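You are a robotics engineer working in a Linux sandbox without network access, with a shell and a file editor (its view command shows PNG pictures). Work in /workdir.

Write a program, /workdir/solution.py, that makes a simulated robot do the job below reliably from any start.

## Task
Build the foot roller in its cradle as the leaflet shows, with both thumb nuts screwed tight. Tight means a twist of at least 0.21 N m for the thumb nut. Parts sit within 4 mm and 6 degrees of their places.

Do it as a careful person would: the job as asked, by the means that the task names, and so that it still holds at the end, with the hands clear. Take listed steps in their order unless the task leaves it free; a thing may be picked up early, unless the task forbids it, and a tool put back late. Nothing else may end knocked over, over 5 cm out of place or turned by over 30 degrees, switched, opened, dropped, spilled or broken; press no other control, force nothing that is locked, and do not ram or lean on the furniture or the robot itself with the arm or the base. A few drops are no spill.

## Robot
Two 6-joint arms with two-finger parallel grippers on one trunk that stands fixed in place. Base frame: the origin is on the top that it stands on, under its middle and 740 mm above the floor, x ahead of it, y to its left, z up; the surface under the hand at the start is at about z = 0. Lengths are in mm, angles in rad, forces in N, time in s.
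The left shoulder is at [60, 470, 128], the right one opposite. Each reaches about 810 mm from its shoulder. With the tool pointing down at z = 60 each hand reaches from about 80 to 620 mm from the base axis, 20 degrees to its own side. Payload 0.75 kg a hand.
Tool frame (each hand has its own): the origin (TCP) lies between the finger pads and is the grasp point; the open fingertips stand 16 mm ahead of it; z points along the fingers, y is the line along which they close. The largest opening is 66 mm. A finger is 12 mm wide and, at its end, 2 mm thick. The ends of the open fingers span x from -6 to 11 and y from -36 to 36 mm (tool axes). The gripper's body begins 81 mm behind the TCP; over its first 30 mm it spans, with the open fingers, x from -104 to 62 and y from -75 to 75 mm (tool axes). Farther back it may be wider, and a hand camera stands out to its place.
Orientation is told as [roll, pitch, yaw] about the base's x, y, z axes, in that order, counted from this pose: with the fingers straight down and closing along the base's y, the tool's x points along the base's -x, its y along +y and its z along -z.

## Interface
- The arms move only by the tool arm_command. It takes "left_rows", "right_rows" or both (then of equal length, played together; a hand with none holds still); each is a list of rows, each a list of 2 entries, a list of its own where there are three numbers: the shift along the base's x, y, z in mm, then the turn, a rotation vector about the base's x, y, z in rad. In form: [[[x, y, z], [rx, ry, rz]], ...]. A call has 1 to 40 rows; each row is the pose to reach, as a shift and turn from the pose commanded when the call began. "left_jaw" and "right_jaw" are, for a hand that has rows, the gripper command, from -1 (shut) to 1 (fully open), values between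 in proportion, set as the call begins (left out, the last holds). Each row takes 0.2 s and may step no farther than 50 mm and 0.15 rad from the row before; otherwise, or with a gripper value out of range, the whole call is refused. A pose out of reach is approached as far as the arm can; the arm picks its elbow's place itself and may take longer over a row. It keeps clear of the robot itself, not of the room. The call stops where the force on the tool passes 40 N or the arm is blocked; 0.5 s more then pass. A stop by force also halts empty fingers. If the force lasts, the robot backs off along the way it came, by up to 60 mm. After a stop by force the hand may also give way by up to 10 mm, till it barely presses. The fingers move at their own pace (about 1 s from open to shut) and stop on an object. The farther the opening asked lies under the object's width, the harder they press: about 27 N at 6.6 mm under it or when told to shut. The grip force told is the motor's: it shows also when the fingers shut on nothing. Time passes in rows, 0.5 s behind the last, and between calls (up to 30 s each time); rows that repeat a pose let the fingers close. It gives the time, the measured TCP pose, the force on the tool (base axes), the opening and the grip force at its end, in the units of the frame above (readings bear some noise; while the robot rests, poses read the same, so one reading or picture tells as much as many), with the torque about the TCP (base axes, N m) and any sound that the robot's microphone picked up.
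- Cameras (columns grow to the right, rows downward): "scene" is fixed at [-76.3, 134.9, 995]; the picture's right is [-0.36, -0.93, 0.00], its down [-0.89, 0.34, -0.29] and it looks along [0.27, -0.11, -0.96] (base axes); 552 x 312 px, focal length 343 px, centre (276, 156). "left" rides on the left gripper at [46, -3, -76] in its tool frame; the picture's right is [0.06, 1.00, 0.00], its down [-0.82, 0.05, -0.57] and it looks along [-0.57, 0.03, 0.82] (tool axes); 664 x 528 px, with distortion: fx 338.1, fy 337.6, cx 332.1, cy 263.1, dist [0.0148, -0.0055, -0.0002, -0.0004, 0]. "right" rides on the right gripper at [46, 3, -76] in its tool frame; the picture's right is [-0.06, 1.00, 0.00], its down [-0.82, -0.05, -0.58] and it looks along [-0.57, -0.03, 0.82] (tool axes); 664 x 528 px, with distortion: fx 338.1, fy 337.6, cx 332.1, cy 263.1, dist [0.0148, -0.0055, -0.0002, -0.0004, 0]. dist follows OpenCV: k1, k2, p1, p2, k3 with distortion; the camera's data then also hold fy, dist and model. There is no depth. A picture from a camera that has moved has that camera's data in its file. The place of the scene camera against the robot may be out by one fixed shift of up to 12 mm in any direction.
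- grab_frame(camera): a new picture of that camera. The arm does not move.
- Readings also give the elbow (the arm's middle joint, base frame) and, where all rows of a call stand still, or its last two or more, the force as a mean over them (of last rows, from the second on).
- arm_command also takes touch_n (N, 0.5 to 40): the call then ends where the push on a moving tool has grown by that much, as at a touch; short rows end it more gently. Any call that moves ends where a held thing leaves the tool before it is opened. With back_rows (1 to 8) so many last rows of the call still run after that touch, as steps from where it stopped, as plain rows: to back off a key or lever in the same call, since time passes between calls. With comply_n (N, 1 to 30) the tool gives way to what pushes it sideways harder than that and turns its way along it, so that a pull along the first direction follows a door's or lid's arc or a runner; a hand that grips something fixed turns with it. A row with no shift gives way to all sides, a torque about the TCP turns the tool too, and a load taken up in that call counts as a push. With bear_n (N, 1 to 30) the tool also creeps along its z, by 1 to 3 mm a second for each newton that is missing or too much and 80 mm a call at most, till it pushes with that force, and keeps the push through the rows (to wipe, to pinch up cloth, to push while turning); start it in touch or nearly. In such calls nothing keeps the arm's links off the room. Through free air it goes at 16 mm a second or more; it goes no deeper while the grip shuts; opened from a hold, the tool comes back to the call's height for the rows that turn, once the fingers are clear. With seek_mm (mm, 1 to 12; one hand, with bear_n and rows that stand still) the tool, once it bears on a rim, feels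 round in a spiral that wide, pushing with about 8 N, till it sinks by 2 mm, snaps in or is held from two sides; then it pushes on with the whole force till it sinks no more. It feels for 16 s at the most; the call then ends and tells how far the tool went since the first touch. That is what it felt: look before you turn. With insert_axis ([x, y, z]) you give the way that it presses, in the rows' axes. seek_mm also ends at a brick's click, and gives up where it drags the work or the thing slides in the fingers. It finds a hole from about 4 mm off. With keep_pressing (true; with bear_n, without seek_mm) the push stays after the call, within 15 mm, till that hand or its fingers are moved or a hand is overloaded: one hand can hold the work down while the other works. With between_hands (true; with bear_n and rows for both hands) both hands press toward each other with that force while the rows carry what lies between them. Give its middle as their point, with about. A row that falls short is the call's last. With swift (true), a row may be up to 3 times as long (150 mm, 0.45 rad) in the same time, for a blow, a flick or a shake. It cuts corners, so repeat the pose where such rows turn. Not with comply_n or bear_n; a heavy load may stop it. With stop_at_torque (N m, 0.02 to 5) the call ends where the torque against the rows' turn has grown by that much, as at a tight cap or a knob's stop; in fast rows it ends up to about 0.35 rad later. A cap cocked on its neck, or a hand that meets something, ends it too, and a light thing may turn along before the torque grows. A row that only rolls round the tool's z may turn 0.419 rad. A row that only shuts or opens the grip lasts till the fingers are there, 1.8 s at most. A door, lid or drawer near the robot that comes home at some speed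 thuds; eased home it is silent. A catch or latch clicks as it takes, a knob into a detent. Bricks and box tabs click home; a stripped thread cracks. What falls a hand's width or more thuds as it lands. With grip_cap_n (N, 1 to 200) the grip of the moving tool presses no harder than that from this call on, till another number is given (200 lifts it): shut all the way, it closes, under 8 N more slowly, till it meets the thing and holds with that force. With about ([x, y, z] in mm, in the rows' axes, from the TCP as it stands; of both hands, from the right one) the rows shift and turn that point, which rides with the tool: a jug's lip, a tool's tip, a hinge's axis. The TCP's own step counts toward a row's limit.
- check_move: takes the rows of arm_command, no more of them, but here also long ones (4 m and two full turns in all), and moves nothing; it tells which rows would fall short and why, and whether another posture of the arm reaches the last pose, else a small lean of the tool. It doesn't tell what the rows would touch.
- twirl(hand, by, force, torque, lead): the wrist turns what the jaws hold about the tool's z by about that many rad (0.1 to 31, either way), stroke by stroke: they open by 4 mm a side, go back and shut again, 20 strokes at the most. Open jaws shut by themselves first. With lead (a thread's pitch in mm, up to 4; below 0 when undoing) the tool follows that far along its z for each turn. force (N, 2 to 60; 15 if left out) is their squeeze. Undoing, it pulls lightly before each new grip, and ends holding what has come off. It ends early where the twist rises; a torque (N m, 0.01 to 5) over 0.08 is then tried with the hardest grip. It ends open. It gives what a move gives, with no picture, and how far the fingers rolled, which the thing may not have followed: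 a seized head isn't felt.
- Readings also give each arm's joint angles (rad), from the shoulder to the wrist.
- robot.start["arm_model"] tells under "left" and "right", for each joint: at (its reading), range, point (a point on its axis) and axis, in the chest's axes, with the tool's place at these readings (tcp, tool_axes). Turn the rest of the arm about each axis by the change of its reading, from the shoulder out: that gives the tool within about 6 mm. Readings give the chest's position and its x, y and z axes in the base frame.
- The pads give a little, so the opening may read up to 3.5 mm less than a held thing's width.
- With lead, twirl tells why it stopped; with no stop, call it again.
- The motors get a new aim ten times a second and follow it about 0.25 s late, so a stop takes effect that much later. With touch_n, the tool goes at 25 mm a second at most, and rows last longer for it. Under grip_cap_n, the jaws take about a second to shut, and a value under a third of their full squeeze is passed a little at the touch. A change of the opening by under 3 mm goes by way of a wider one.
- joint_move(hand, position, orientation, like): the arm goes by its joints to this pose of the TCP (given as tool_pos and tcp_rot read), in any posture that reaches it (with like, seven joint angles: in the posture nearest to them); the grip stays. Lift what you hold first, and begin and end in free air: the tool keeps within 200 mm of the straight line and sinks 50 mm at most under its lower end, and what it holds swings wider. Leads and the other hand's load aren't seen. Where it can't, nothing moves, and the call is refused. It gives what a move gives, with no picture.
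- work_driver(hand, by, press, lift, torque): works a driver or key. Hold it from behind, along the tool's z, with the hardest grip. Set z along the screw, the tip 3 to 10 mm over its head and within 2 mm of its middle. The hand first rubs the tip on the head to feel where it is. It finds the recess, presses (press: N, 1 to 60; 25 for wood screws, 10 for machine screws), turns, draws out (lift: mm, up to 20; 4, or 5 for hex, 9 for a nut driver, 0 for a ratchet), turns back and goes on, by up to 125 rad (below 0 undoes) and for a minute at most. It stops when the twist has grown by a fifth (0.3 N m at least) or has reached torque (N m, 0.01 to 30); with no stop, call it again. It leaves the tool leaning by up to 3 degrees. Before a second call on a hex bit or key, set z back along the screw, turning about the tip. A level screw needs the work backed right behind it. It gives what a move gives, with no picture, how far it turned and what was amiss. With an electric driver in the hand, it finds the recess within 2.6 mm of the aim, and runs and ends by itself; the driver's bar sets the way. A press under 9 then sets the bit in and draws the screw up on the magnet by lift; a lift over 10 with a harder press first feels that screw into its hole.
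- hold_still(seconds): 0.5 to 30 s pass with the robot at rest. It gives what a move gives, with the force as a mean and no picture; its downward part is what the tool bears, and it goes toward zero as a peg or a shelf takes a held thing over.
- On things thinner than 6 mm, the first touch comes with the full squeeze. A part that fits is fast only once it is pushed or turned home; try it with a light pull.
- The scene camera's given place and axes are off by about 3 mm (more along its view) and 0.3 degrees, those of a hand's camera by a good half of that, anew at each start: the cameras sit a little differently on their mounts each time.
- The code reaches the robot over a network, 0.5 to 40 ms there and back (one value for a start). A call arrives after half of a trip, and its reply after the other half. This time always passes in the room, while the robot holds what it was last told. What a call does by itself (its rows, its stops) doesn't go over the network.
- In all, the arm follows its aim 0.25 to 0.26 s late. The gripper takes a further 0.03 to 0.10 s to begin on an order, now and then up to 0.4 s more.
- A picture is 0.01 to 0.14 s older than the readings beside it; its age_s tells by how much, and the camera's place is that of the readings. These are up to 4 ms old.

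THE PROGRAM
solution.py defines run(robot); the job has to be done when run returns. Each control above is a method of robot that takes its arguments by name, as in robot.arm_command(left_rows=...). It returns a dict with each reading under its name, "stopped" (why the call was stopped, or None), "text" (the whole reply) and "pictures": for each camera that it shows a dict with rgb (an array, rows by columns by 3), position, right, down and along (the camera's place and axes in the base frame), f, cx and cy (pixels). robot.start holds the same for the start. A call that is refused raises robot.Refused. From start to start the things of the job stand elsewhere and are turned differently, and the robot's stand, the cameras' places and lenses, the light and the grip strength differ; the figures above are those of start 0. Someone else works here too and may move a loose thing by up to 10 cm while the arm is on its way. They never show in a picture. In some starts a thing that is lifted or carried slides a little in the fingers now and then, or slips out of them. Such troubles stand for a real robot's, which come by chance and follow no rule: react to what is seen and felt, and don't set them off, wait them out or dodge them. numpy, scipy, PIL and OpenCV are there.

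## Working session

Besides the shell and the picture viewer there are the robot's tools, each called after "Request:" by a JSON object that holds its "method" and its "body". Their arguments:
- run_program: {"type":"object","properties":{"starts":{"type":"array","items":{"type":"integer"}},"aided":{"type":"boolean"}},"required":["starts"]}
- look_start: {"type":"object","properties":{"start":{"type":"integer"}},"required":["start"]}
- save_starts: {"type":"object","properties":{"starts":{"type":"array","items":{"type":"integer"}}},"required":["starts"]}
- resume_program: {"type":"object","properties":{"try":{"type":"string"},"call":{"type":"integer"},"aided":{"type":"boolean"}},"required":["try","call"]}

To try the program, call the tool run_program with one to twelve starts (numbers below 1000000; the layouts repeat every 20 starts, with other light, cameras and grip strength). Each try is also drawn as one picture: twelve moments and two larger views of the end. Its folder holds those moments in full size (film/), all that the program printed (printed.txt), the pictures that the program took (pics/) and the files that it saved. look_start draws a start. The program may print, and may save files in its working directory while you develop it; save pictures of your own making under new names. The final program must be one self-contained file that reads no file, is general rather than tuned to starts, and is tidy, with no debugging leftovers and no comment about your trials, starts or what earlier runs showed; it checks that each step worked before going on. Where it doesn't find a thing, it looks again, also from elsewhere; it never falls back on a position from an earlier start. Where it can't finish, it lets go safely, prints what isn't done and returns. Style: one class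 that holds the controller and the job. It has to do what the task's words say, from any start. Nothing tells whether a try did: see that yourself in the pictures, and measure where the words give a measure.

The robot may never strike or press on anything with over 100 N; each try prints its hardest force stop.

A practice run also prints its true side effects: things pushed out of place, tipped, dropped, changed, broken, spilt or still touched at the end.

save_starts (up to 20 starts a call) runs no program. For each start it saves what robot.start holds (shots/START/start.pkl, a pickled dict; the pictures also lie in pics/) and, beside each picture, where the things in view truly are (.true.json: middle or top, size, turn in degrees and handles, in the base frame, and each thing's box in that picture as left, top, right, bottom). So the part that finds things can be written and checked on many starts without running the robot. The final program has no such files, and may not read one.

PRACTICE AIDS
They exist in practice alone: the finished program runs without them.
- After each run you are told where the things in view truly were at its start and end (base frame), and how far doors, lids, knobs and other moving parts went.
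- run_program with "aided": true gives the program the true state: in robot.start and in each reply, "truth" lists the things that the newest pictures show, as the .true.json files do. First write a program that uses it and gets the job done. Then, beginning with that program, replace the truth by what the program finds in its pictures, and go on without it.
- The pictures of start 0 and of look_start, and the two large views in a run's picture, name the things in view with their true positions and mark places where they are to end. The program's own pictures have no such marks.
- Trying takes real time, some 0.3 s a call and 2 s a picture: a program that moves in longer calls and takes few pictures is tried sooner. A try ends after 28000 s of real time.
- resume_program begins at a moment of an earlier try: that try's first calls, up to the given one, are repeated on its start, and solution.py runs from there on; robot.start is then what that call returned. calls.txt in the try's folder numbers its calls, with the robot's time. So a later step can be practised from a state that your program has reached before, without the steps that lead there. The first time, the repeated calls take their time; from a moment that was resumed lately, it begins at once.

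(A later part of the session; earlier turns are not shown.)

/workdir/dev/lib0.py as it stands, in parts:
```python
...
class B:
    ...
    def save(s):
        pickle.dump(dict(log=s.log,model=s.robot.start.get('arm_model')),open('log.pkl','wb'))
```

View /workdir/runs/027_start142/film.png

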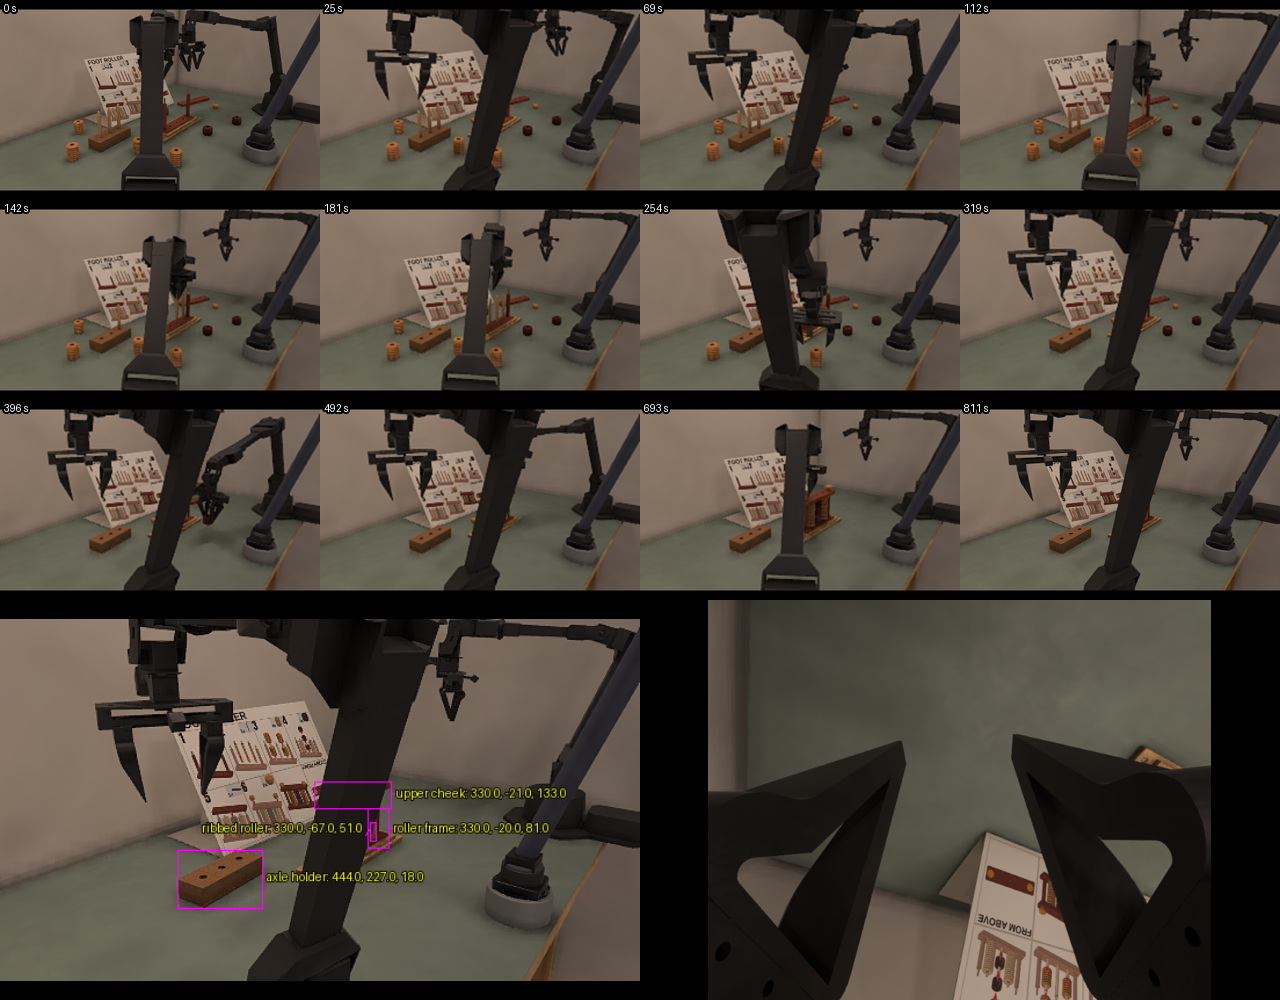

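View /workdir/dev/ends027.png

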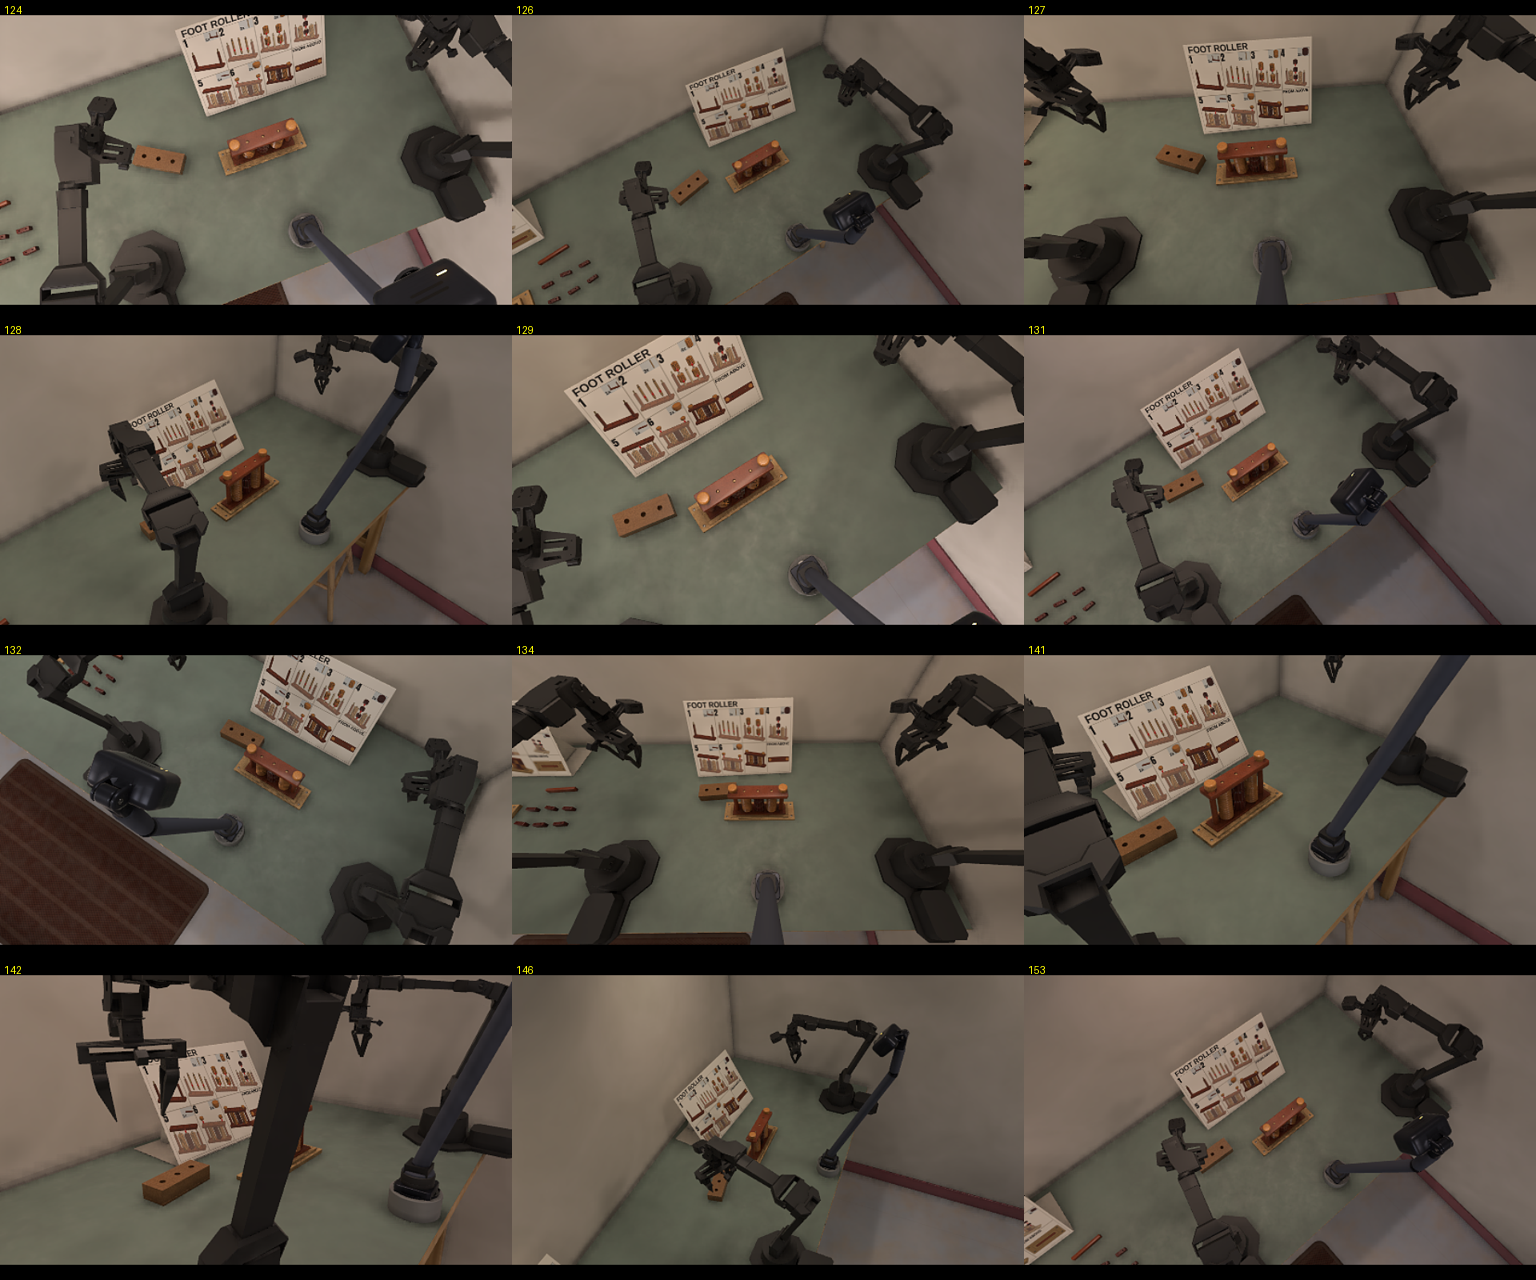

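```bash
cd /workdir; python3 - <<'E'
import glob, os
from PIL import Image, ImageDraw
d='runs/027_start142'
fs=[d+'/pics/457_right.png',d+'/pics/478_left.png',d+'/pics/569_left.png']+glob.glob(d+'/film/10_*')
M=Image.new('RGB',(1328,1056))
for i,f in enumerate(fs):
    im=Image.open(f).convert('RGB'); ImageDraw.Draw(im).text((4,4),os.path.basename(f),fill=(255,255,0)); M.paste(im,((i%2)*664,(i//2)*528))
M.save('dev/chk142.png')
for d in sorted(glob.glob('runs/02[67]_*')):
    fs=sorted(os.path.basename(f)[:-4] for f in glob.glob(d+'/pics/*.png'))
    print(d[-3:],len(fs),' '.join(f.split('_')[0]+f.split('_')[1][0] for f in fs))
E
```

```text
120 79 000l 000r 000s 004l 007l 009l 012l 015r 018r 020r 023r 027l 029l 032l 034l 037l 039l 043r 046r 048r 051r 053r 056r 060l 062l 069l 082l 085l 087l 095l 106l 109l 111l 121l 137l 141r 143r 148r 157r 165r 169l 171l 178l 191l 193l 195l 202l 220l 222l 225l 230l 242l 244l 246l 256l 268l 271r 273r 282r 294r 296r 298r 305r 321r 323r 326r 336r 353r 355r 357r 366r 446r 448r 450r 458r 469l 471l 481l 569l
121 93 000l 000r 000s 004l 007l 009l 012l 015r 018r 020r 023r 027l 029l 032l 034l 037l 039l 043r 046r 048r 051r 053r 056r 060l 062l 068l 083l 086l 088l 097l 111l 113l 115l 123l 140l 144r 146r 155r 178r 181l 183l 190l 201l 203l 205l 213l 231l 240l 242l 244l 249l 260l 264r 266r 273r 284r 290r 298r 314r 316r 319r 325r 345r 347r 349r 356r 366l 368l 372l 374l 376l 378l 381l 383l 385l 387l 394l 409l 412r 414r 423r 439r 441r 443r 452r 531r 533r 535r 543r 554l 556l 565l 667l
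122 108 000l 000r 000s 004l 007l 009l 012l 015r 018r 020r 023r 027l 029l 032l 034l 037l 039l 043r 046r 048r 051r 053r 056r 060l 062l 069l 093l 096l 098l 106l 122l 124l 126l 133l 145l 148l 150l 158l 177l 180l 182l 187l 204l 206l 208l 217l 235l 237l 239l 249l 251l 253l 256l 258l 260l 262l 264l 271l 284l 287r 289r 296r 308r 311r 313r 321r 335r 337r 339r 346r 367r 369r 372r 377r 399r 401r 403r 412r 446r 448r 450r 452r 454r 456r 458r 460r 462r 465r 467r 469r 471r 474r 476r 487r 495r 497r 506r 514r 516r 525r 605r 607r 609r 617r 627l 629l 635l 727l
123 75 000l 000r 000s 004l 007l 009l 012l 015r 018r 020r 023r 027l 029l 032l 034l 037l 039l 043r 046r 048r 051r 053r 056r 060l 062l 069l 088l 090l 092l 104l 124l 126l 128l 135l 146l 150r 152r 160r 173r 175r 178r 187r 204r 207l 209l 217l 233l 235l 237l 245l 257l 260r 262r 270r 281r 283r 285r 293r 306r 308r 310r 318r 328r 330r 333r 340r 357r 359r 361r 369r 441r 443r 445r 453r 546r
130 79 000l 000r 000s 004l 007l 009l 012l 015r 018r 020r 023r 027l 029l 032l 034l 037l 039l 043r 046r 048r 051r 053r 056r 060l 062l 068l 088l 090l 092l 099l 114l 116l 118l 128l 141l 145r 147r 153r 165r 168l 170l 178l 193l 195l 198l 205l 232l 234l 236l 246l 259l 262r 264r 271r 285r 287r 290r 296r 309r 311r 313r 322r 341r 343r 345r 358r 376r 378r 380r 388r 475r 478l 484r 486r 492r 500l 502l 513l 605l
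133 87 000l 000r 000s 004l 007l 009l 012l 015r 018r 020r 023r 027l 029l 032l 034l 037l 039l 043r 046r 048r 051r 053r 056r 060l 062l 068l 088l 090l 092l 101l 120l 122l 124l 130l 141l 144l 146l 154l 177l 179l 181l 189l 202l 204l 206l 215l 226l 228l 230l 238l 255l 258r 260r 274r 292r 295r 297r 304r 325r 328r 330r 334r 336r 338r 341r 343r 345r 347r 349r 356r 373r 375r 378r 385r 404r 406r 408r 414r 425r 504r 507l 509l 516l 529l 531l 539l 619l
135 78 000l 000r 000s 004l 007l 009l 012l 015r 018r 020r 023r 027l 029l 032l 034l 037l 039l 043r 046r 048r 051r 053r 056r 060l 062l 073l 083l 086l 093l 114l 116l 119l 128l 143l 145l 148l 154l 164l 167l 169l 175l 202l 205l 207l 214l 226l 229l 231l 238l 263l 265l 267l 274l 285l 289r 291r 297r 320r 322r 325r 332r 349r 351r 353r 360r 373r 375r 377r 388r 416r 418r 420r 427r 512r 516l 518l 524l 621l
136 87 000l 000r 000s 004l 007l 009l 012l 015r 018r 020r 023r 027l 029l 032l 034l 037l 039l 043r 046r 048r 051r 053r 056r 060l 062l 070l 080l 083l 085l 093l 105l 107l 109l 115l 126l 129l 133l 135l 138l 140l 142l 145l 147l 149l 156l 180l 182l 184l 192l 205l 207l 209l 216l 234l 248l 259l 261l 263l 270l 292l 295r 297r 306r 320r 322r 324r 331r 347r 350l 353l 359l 370l 374r 376r 383r 395r 397r 399r 406r 506r 508r 510r 517r 524l 526l 531l 623l
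137 79 000l 000r 000s 004l 007l 009l 012l 015r 018r 020r 023r 027l 029l 032l 034l 037l 039l 043r 046r 048r 051r 053r 056r 060l 062l 068l 080l 082l 084l 092l 102l 104l 107l 114l 127l 131r 133r 138r 150r 154l 156l 163l 176l 179r 181r 188r 200r 203l 205l 213l 227l 230r 232r 240r 255r 257r 259r 265r 276r 284r 286r 288r 297r 308r 311r 313r 319r 333r 335r 337r 344r 428r 430r 432r 438r 446l 449l 456l 552l
138 90 000l 000r 000s 004l 007l 009l 012l 015r 018r 020r 023r 027l 029l 032l 034l 037l 039l 043r 046r 048r 051r 053r 056r 060l 062l 068l 081l 083l 085l 092l 109l 112l 114l 122l 134l 136l 139l 146l 163l 166l 168l 175l 188l 190l 192l 200l 216l 218l 220l 228l 242l 244l 246l 254l 274l 277r 279r 286r 297r 300r 302r 308r 327r 329r 331r 339r 350r 352r 354r 362r 371r 373r 380r 457r 459r 465l 467l 469l 472r 474r 476r 478r 480r 483r 485r 492r 500l 502l 510l 606l
139 82 000l 000r 000s 004l 007l 009l 012l 015r 018r 020r 023r 027l 029l 032l 034l 037l 039l 043r 046r 048r 051r 053r 056r 060l 062l 071l 082l 085l 087l 094l 107l 109l 111l 118l 137l 141r 143r 150r 163r 167l 169l 175l 186l 188l 190l 197l 216l 218l 220l 228l 241l 243l 245l 253l 269l 277l 281r 283r 289r 303r 305r 307r 315r 323r 328r 336r 346r 348r 350r 358r 374r 377r 379r 386r 472r 474r 476r 483r 492l 494l 502l 600l
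145 79 000l 000r 000s 004l 007l 009l 012l 015r 018r 020r 023r 027l 029l 032l 034l 037l 039l 043r 046r 048r 051r 053r 056r 060l 062l 075l 088l 090l 092l 102l 113l 115l 118l 125l 142l 145l 147l 154l 168l 171l 173l 180l 203l 205l 207l 214l 229l 242l 244l 246l 253l 264l 267l 269l 275l 288l 291r 293r 303r 322r 324r 326r 332r 344r 347r 349r 355r 381r 383r 385r 393r 492r 494r 496r 503r 512l 514l 522l 612l
124 86 000l 000r 000s 004l 007l 009l 012l 015r 018r 020r 023r 027l 029l 032l 034l 037l 039l 043r 046r 048r 051r 053r 056r 060l 062l 071l 086l 088l 090l 101l 116l 119l 121l 131l 143l 146l 148l 154l 169l 171l 173l 180l 198l 200l 202l 209l 222l 224l 226l 232l 244l 247l 249l 257l 273l 277r 279r 286r 302r 304r 306r 314r 324r 327r 329r 336r 352r 354r 356r 364r 444r 447l 449l 453l 456l 458l 460l 462l 464l 466l 468l 470l 473l 475l 482l 568l
126 86 000l 000r 000s 004l 007l 009l 012l 015r 018r 020r 023r 027l 029l 032l 034l 037l 039l 043r 046r 048r 051r 053r 056r 060l 062l 072l 086l 088l 090l 099l 114l 116l 118l 125l 141l 145r 150l 153l 155l 157l 160l 162l 165l 167l 174l 186l 203l 206l 208l 216l 230l 233l 235l 242l 258l 260l 263l 269l 282l 285r 287r 297r 314r 316r 318r 325r 336r 338r 340r 349r 365r 367r 369r 381r 395r 397r 399r 407r 497r 500r 502r 509r 521l 523l 529l 625l
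127 78 000l 000r 000s 004l 007l 009l 012l 015r 018r 020r 023r 027l 029l 032l 034l 037l 039l 043r 046r 048r 051r 053r 056r 060l 062l 070l 084l 087l 089l 097l 117l 119l 122l 129l 145l 148l 150l 158l 174l 176l 179l 187l 200l 203r 205r 211r 223r 226l 228l 237l 250l 253r 255r 263r 274r 277r 279r 286r 298r 300r 302r 310r 326r 329r 331r 339r 358r 360r 362r 375r 466r 468r 470r 477r 484l 486l 494l 578l
128 80 000l 000r 000s 004l 007l 009l 012l 015r 018r 020r 023r 027l 029l 032l 034l 037l 039l 043r 046r 048r 051r 053r 056r 060l 062l 068l 080l 082l 084l 094l 105l 107l 110l 118l 132l 136r 138r 144r 165r 168l 170l 177l 188l 190l 192l 200l 217l 220l 222l 227l 238l 240l 242l 249l 257l 262l 270l 273r 276r 283r 301r 303r 305r 314r 329r 331r 333r 340r 357r 359r 361r 371r 461r 463r 465r 471r 482l 484l 492l 580l
129 90 000l 000r 000s 004l 007l 009l 012l 015r 018r 020r 023r 027l 029l 032l 034l 037l 039l 043r 046r 048r 051r 053r 056r 060l 062l 068l 080l 082l 084l 090l 106l 109l 111l 117l 129l 131l 134l 144l 146l 149l 151l 153l 156l 158l 160l 167l 182l 184l 186l 194l 203l 211l 219l 221l 223l 231l 244l 246l 248l 254l 264l 267l 269l 274l 285l 288r 290r 297r 320r 322r 324r 330r 343r 349r 351r 353r 360r 381r 394r 396r 398r 404r 487r 489r 491r 501r 511l 513l 519l 612l
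131 88 000l 000r 000s 004l 007l 009l 012l 015r 018r 020r 023r 027l 029l 032l 034l 037l 039l 043r 046r 048r 051r 053r 056r 060l 062l 068l 087l 089l 091l 100l 111l 113l 116l 122l 136l 139l 141l 149l 162l 164l 167l 173l 186l 190r 192r 202r 212r 216l 218l 225l 240l 243l 245l 252l 267l 271r 273r 280r 295r 297r 299r 307r 328r 330r 332r 340r 364r 366r 368r 376r 463r 466l 471l 473l 475l 477l 479l 481l 483l 485l 488l 490l 492l 498l 507l 509l 515l 597l
132 80 000l 000r 000s 004l 007l 009l 012l 015r 018r 020r 023r 027l 029l 032l 034l 037l 039l 043r 046r 048r 051r 053r 056r 060l 062l 069l 088l 090l 092l 098l 115l 117l 120l 125l 135l 139r 141r 146r 159r 163l 165l 175l 193l 212l 214l 216l 225l 237l 239l 241l 248l 260l 263r 265r 273r 288r 290r 292r 298r 318r 320r 322r 331r 340r 354r 356r 359r 366r 396r 398r 400r 407r 489r 491r 493r 501r 521l 523l 534l 611l
134 99 000l 000r 000s 004l 007l 009l 012l 015r 018r 020r 023r 027l 029l 032l 034l 037l 039l 043r 046r 048r 051r 053r 056r 060l 062l 068l 090l 092l 094l 100l 112l 114l 116l 123l 134l 137l 139l 146l 163l 166l 168l 174l 188l 190l 192l 198l 213l 215l 217l 223l 234l 238r 240r 246r 267r 273r 279r 286r 293r 305r 320r 328r 330r 332r 340r 353r 355r 357r 365r 381r 383r 385r 392r 410r 413r 415r 422r 508r 510r 512r 519r 530l 532l 541l 543l 546l 548l 550l 552l 554l 556l 558l 560l 562l 572l 580l 582l 590l 674l
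141 81 000l 000r 000s 004l 007l 009l 012l 015r 018r 020r 023r 027l 029l 032l 034l 037l 039l 043r 046r 048r 051r 053r 056r 060l 062l 069l 081l 083l 085l 093l 107l 110l 112l 118l 133l 137r 139r 146r 160r 164l 166l 174l 195l 198l 200l 207l 227l 229l 231l 239l 250l 254r 256r 262r 283r 285r 287r 294r 314r 317r 319r 329r 340l 342l 350l 363l 367r 369r 377r 397r 399r 401r 409r 493r 495r 497r 504r 513l 515l 521l 608l
142 78 000l 000r 000s 004l 007l 009l 012l 015r 018r 020r 023r 027l 029l 032l 034l 037l 039l 043r 046r 048r 051r 053r 056r 060l 062l 073l 089l 091l 093l 102l 118l 121l 123l 130l 143l 145l 148l 154l 172l 174l 176l 185l 196l 199l 201l 209l 227l 229l 231l 238l 250l 254r 256r 264r 280r 283r 285r 292r 305r 307r 309r 317r 338r 340r 342r 349r 364r 366r 368r 374r 444r 446r 448r 457r 468l 470l 478l 569l
146 79 000l 000r 000s 004l 007l 009l 012l 015r 018r 020r 023r 027l 029l 032l 034l 037l 039l 043r 046r 048r 051r 053r 056r 060l 062l 069l 089l 092l 094l 100l 112l 114l 117l 124l 134l 138r 140r 146r 157r 174r 177l 179l 186l 202l 204l 207l 213l 227l 229l 232l 239l 253l 257r 259r 267r 279r 290r 304r 306r 308r 315r 338r 340r 342r 350r 368r 370r 372r 381r 402r 412r 414r 416r 426r 506r 509l 511l 518l 608l
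153 95 000l 000r 000s 004l 007l 009l 012l 015r 018r 020r 023r 027l 029l 032l 034l 037l 039l 043r 046r 048r 051r 053r 056r 060l 062l 069l 083l 086l 088l 096l 111l 113l 115l 128l 142l 144l 146l 156l 159l 161l 164l 166l 168l 171l 173l 179l 190r 192r 198r 207r 209r 217r 226r 236r 240l 242l 247l 259l 261l 263l 270l 284l 286l 288l 296l 314l 318r 320r 327r 339r 348r 350r 352r 360r 380r 382r 384r 391r 406r 408r 410r 417r 433r 447r 449r 452r 459r 539r 542l 544l 551l 559l 561l 569l 651l
```

View /workdir/dev/chk142.png

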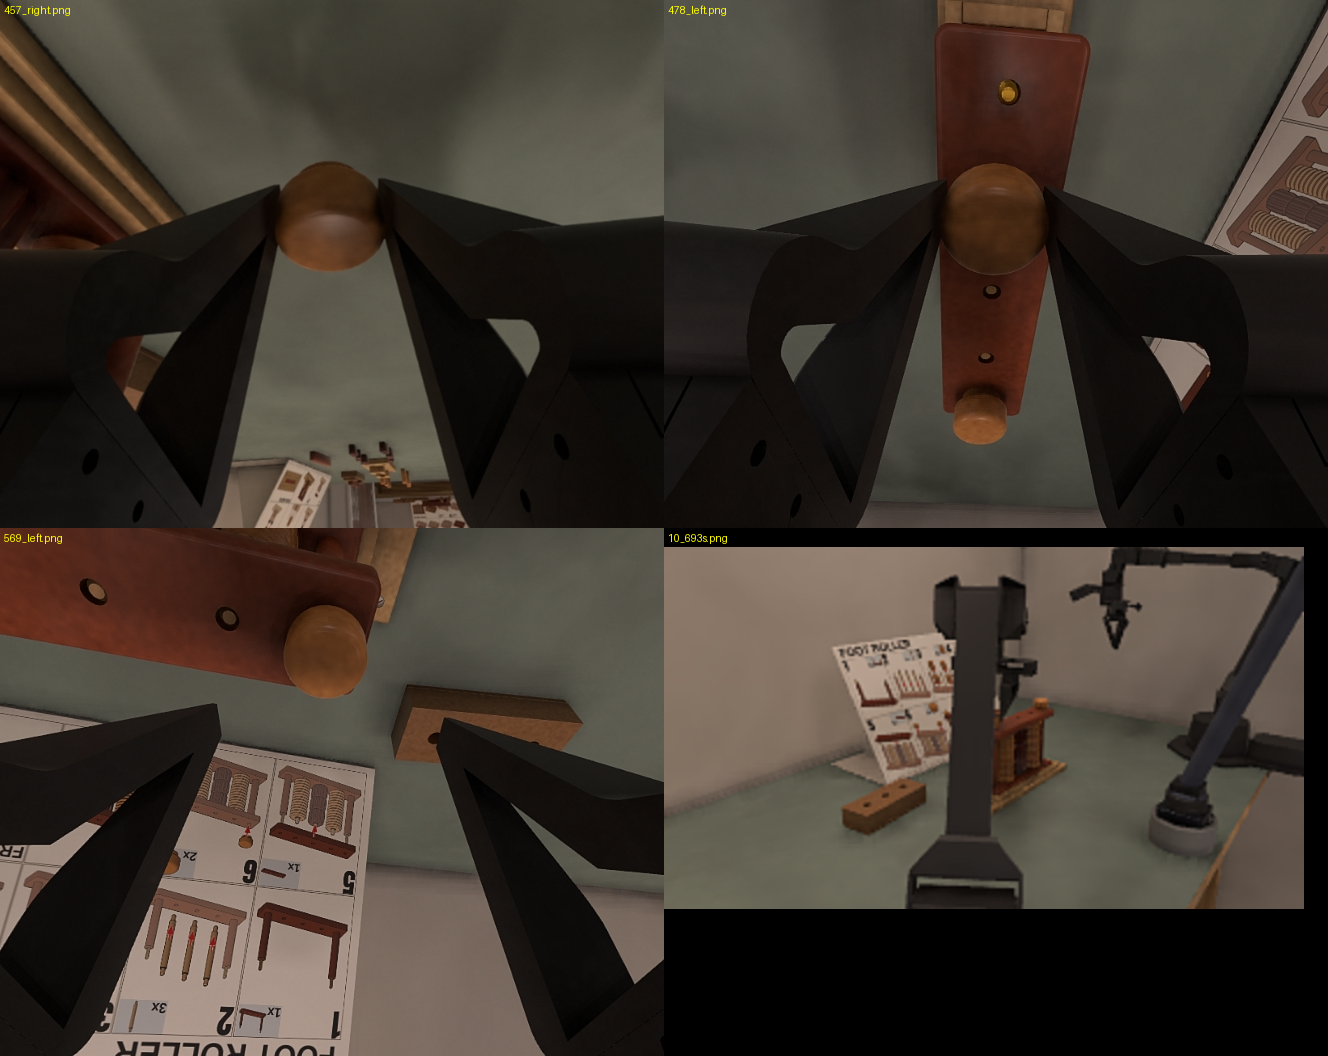

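```bash
cd /workdir; python3 - <<'E'
import glob, os
from PIL import Image, ImageDraw
cases=[('026_start121',[345,347,349,356,366,368,385,387,394]),
('026_start122',[235,237,239,249,251,260,262,264,271]),
('026_start122',[403,412,446,448,471,474,476,487,495]),
('026_start133',[304,325,328,330,334,345,347,349,356]),
('026_start136',[115,126,129,133,135,145,147,149,156]),
('026_start138',[380,457,459,465,467,480,483,485,492]),
('027_start124',[364,444,447,449,453,470,473,475,482]),
('027_start126',[125,141,145,150,153,162,165,167,174]),
('027_start129',[129,131,134,144,146,156,158,160,167]),
('027_start131',[376,463,466,471,473,488,490,492,498]),
('027_start134',[530,532,541,543,560,562,572,580,590]),
('027_start153',[142,144,146,156,159,171,173,179,190])]
W,H=220,175
for k in range(2):
    M=Image.new('RGB',(W*9,H*6))
    for r,(d,ns) in enumerate(cases[k*6:k*6+6]):
        for c,n in enumerate(ns):
            f=glob.glob(f'runs/{d}/pics/{n:03d}_*.png')[0]
            im=Image.open(f).convert('RGB').resize((W,H),Image.LANCZOS); ImageDraw.Draw(im).text((3,3),d[-3:]+' '+os.path.basename(f)[:5],fill=(255,255,0)); M.paste(im,(c*W,r*H))
    M.save(f'dev/srch{k}.png')
E
```

```text
(no output)
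```

View /workdir/dev/srch0.png

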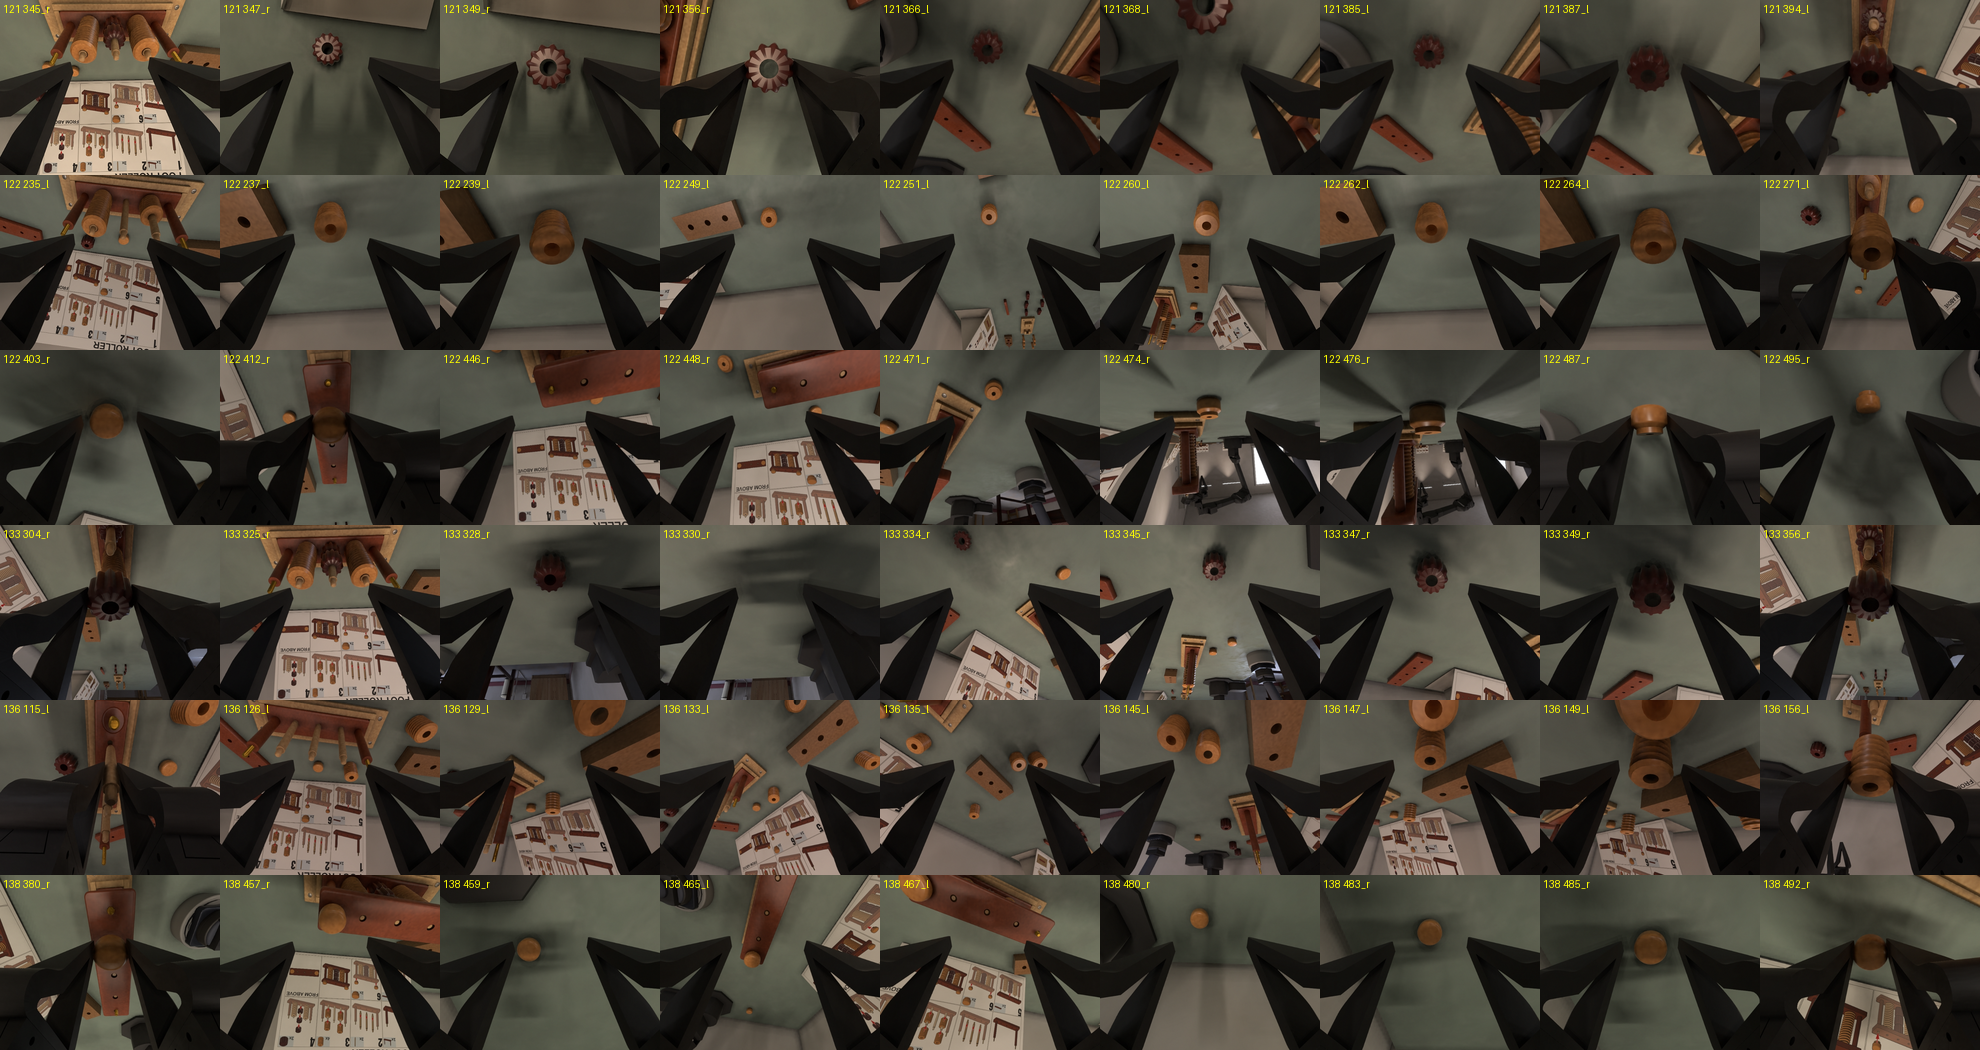

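View /workdir/dev/srch1.png

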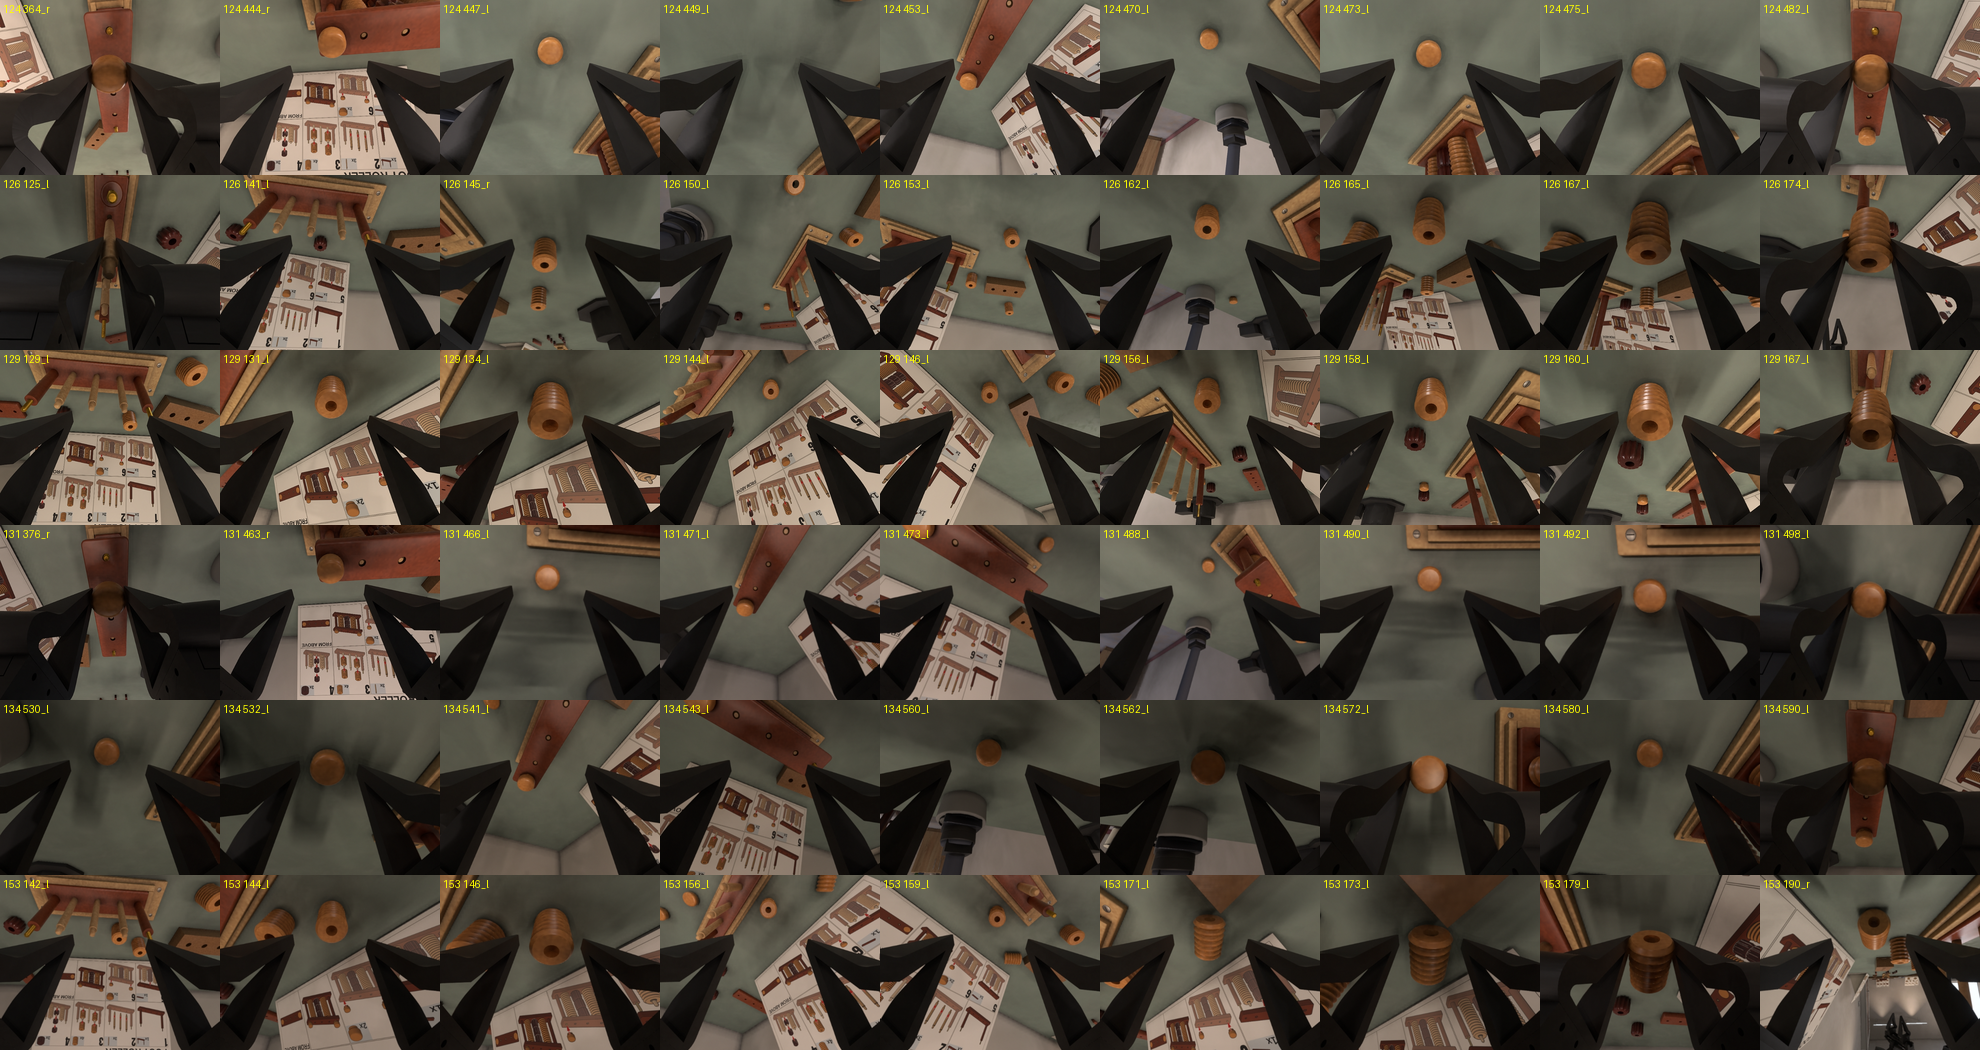

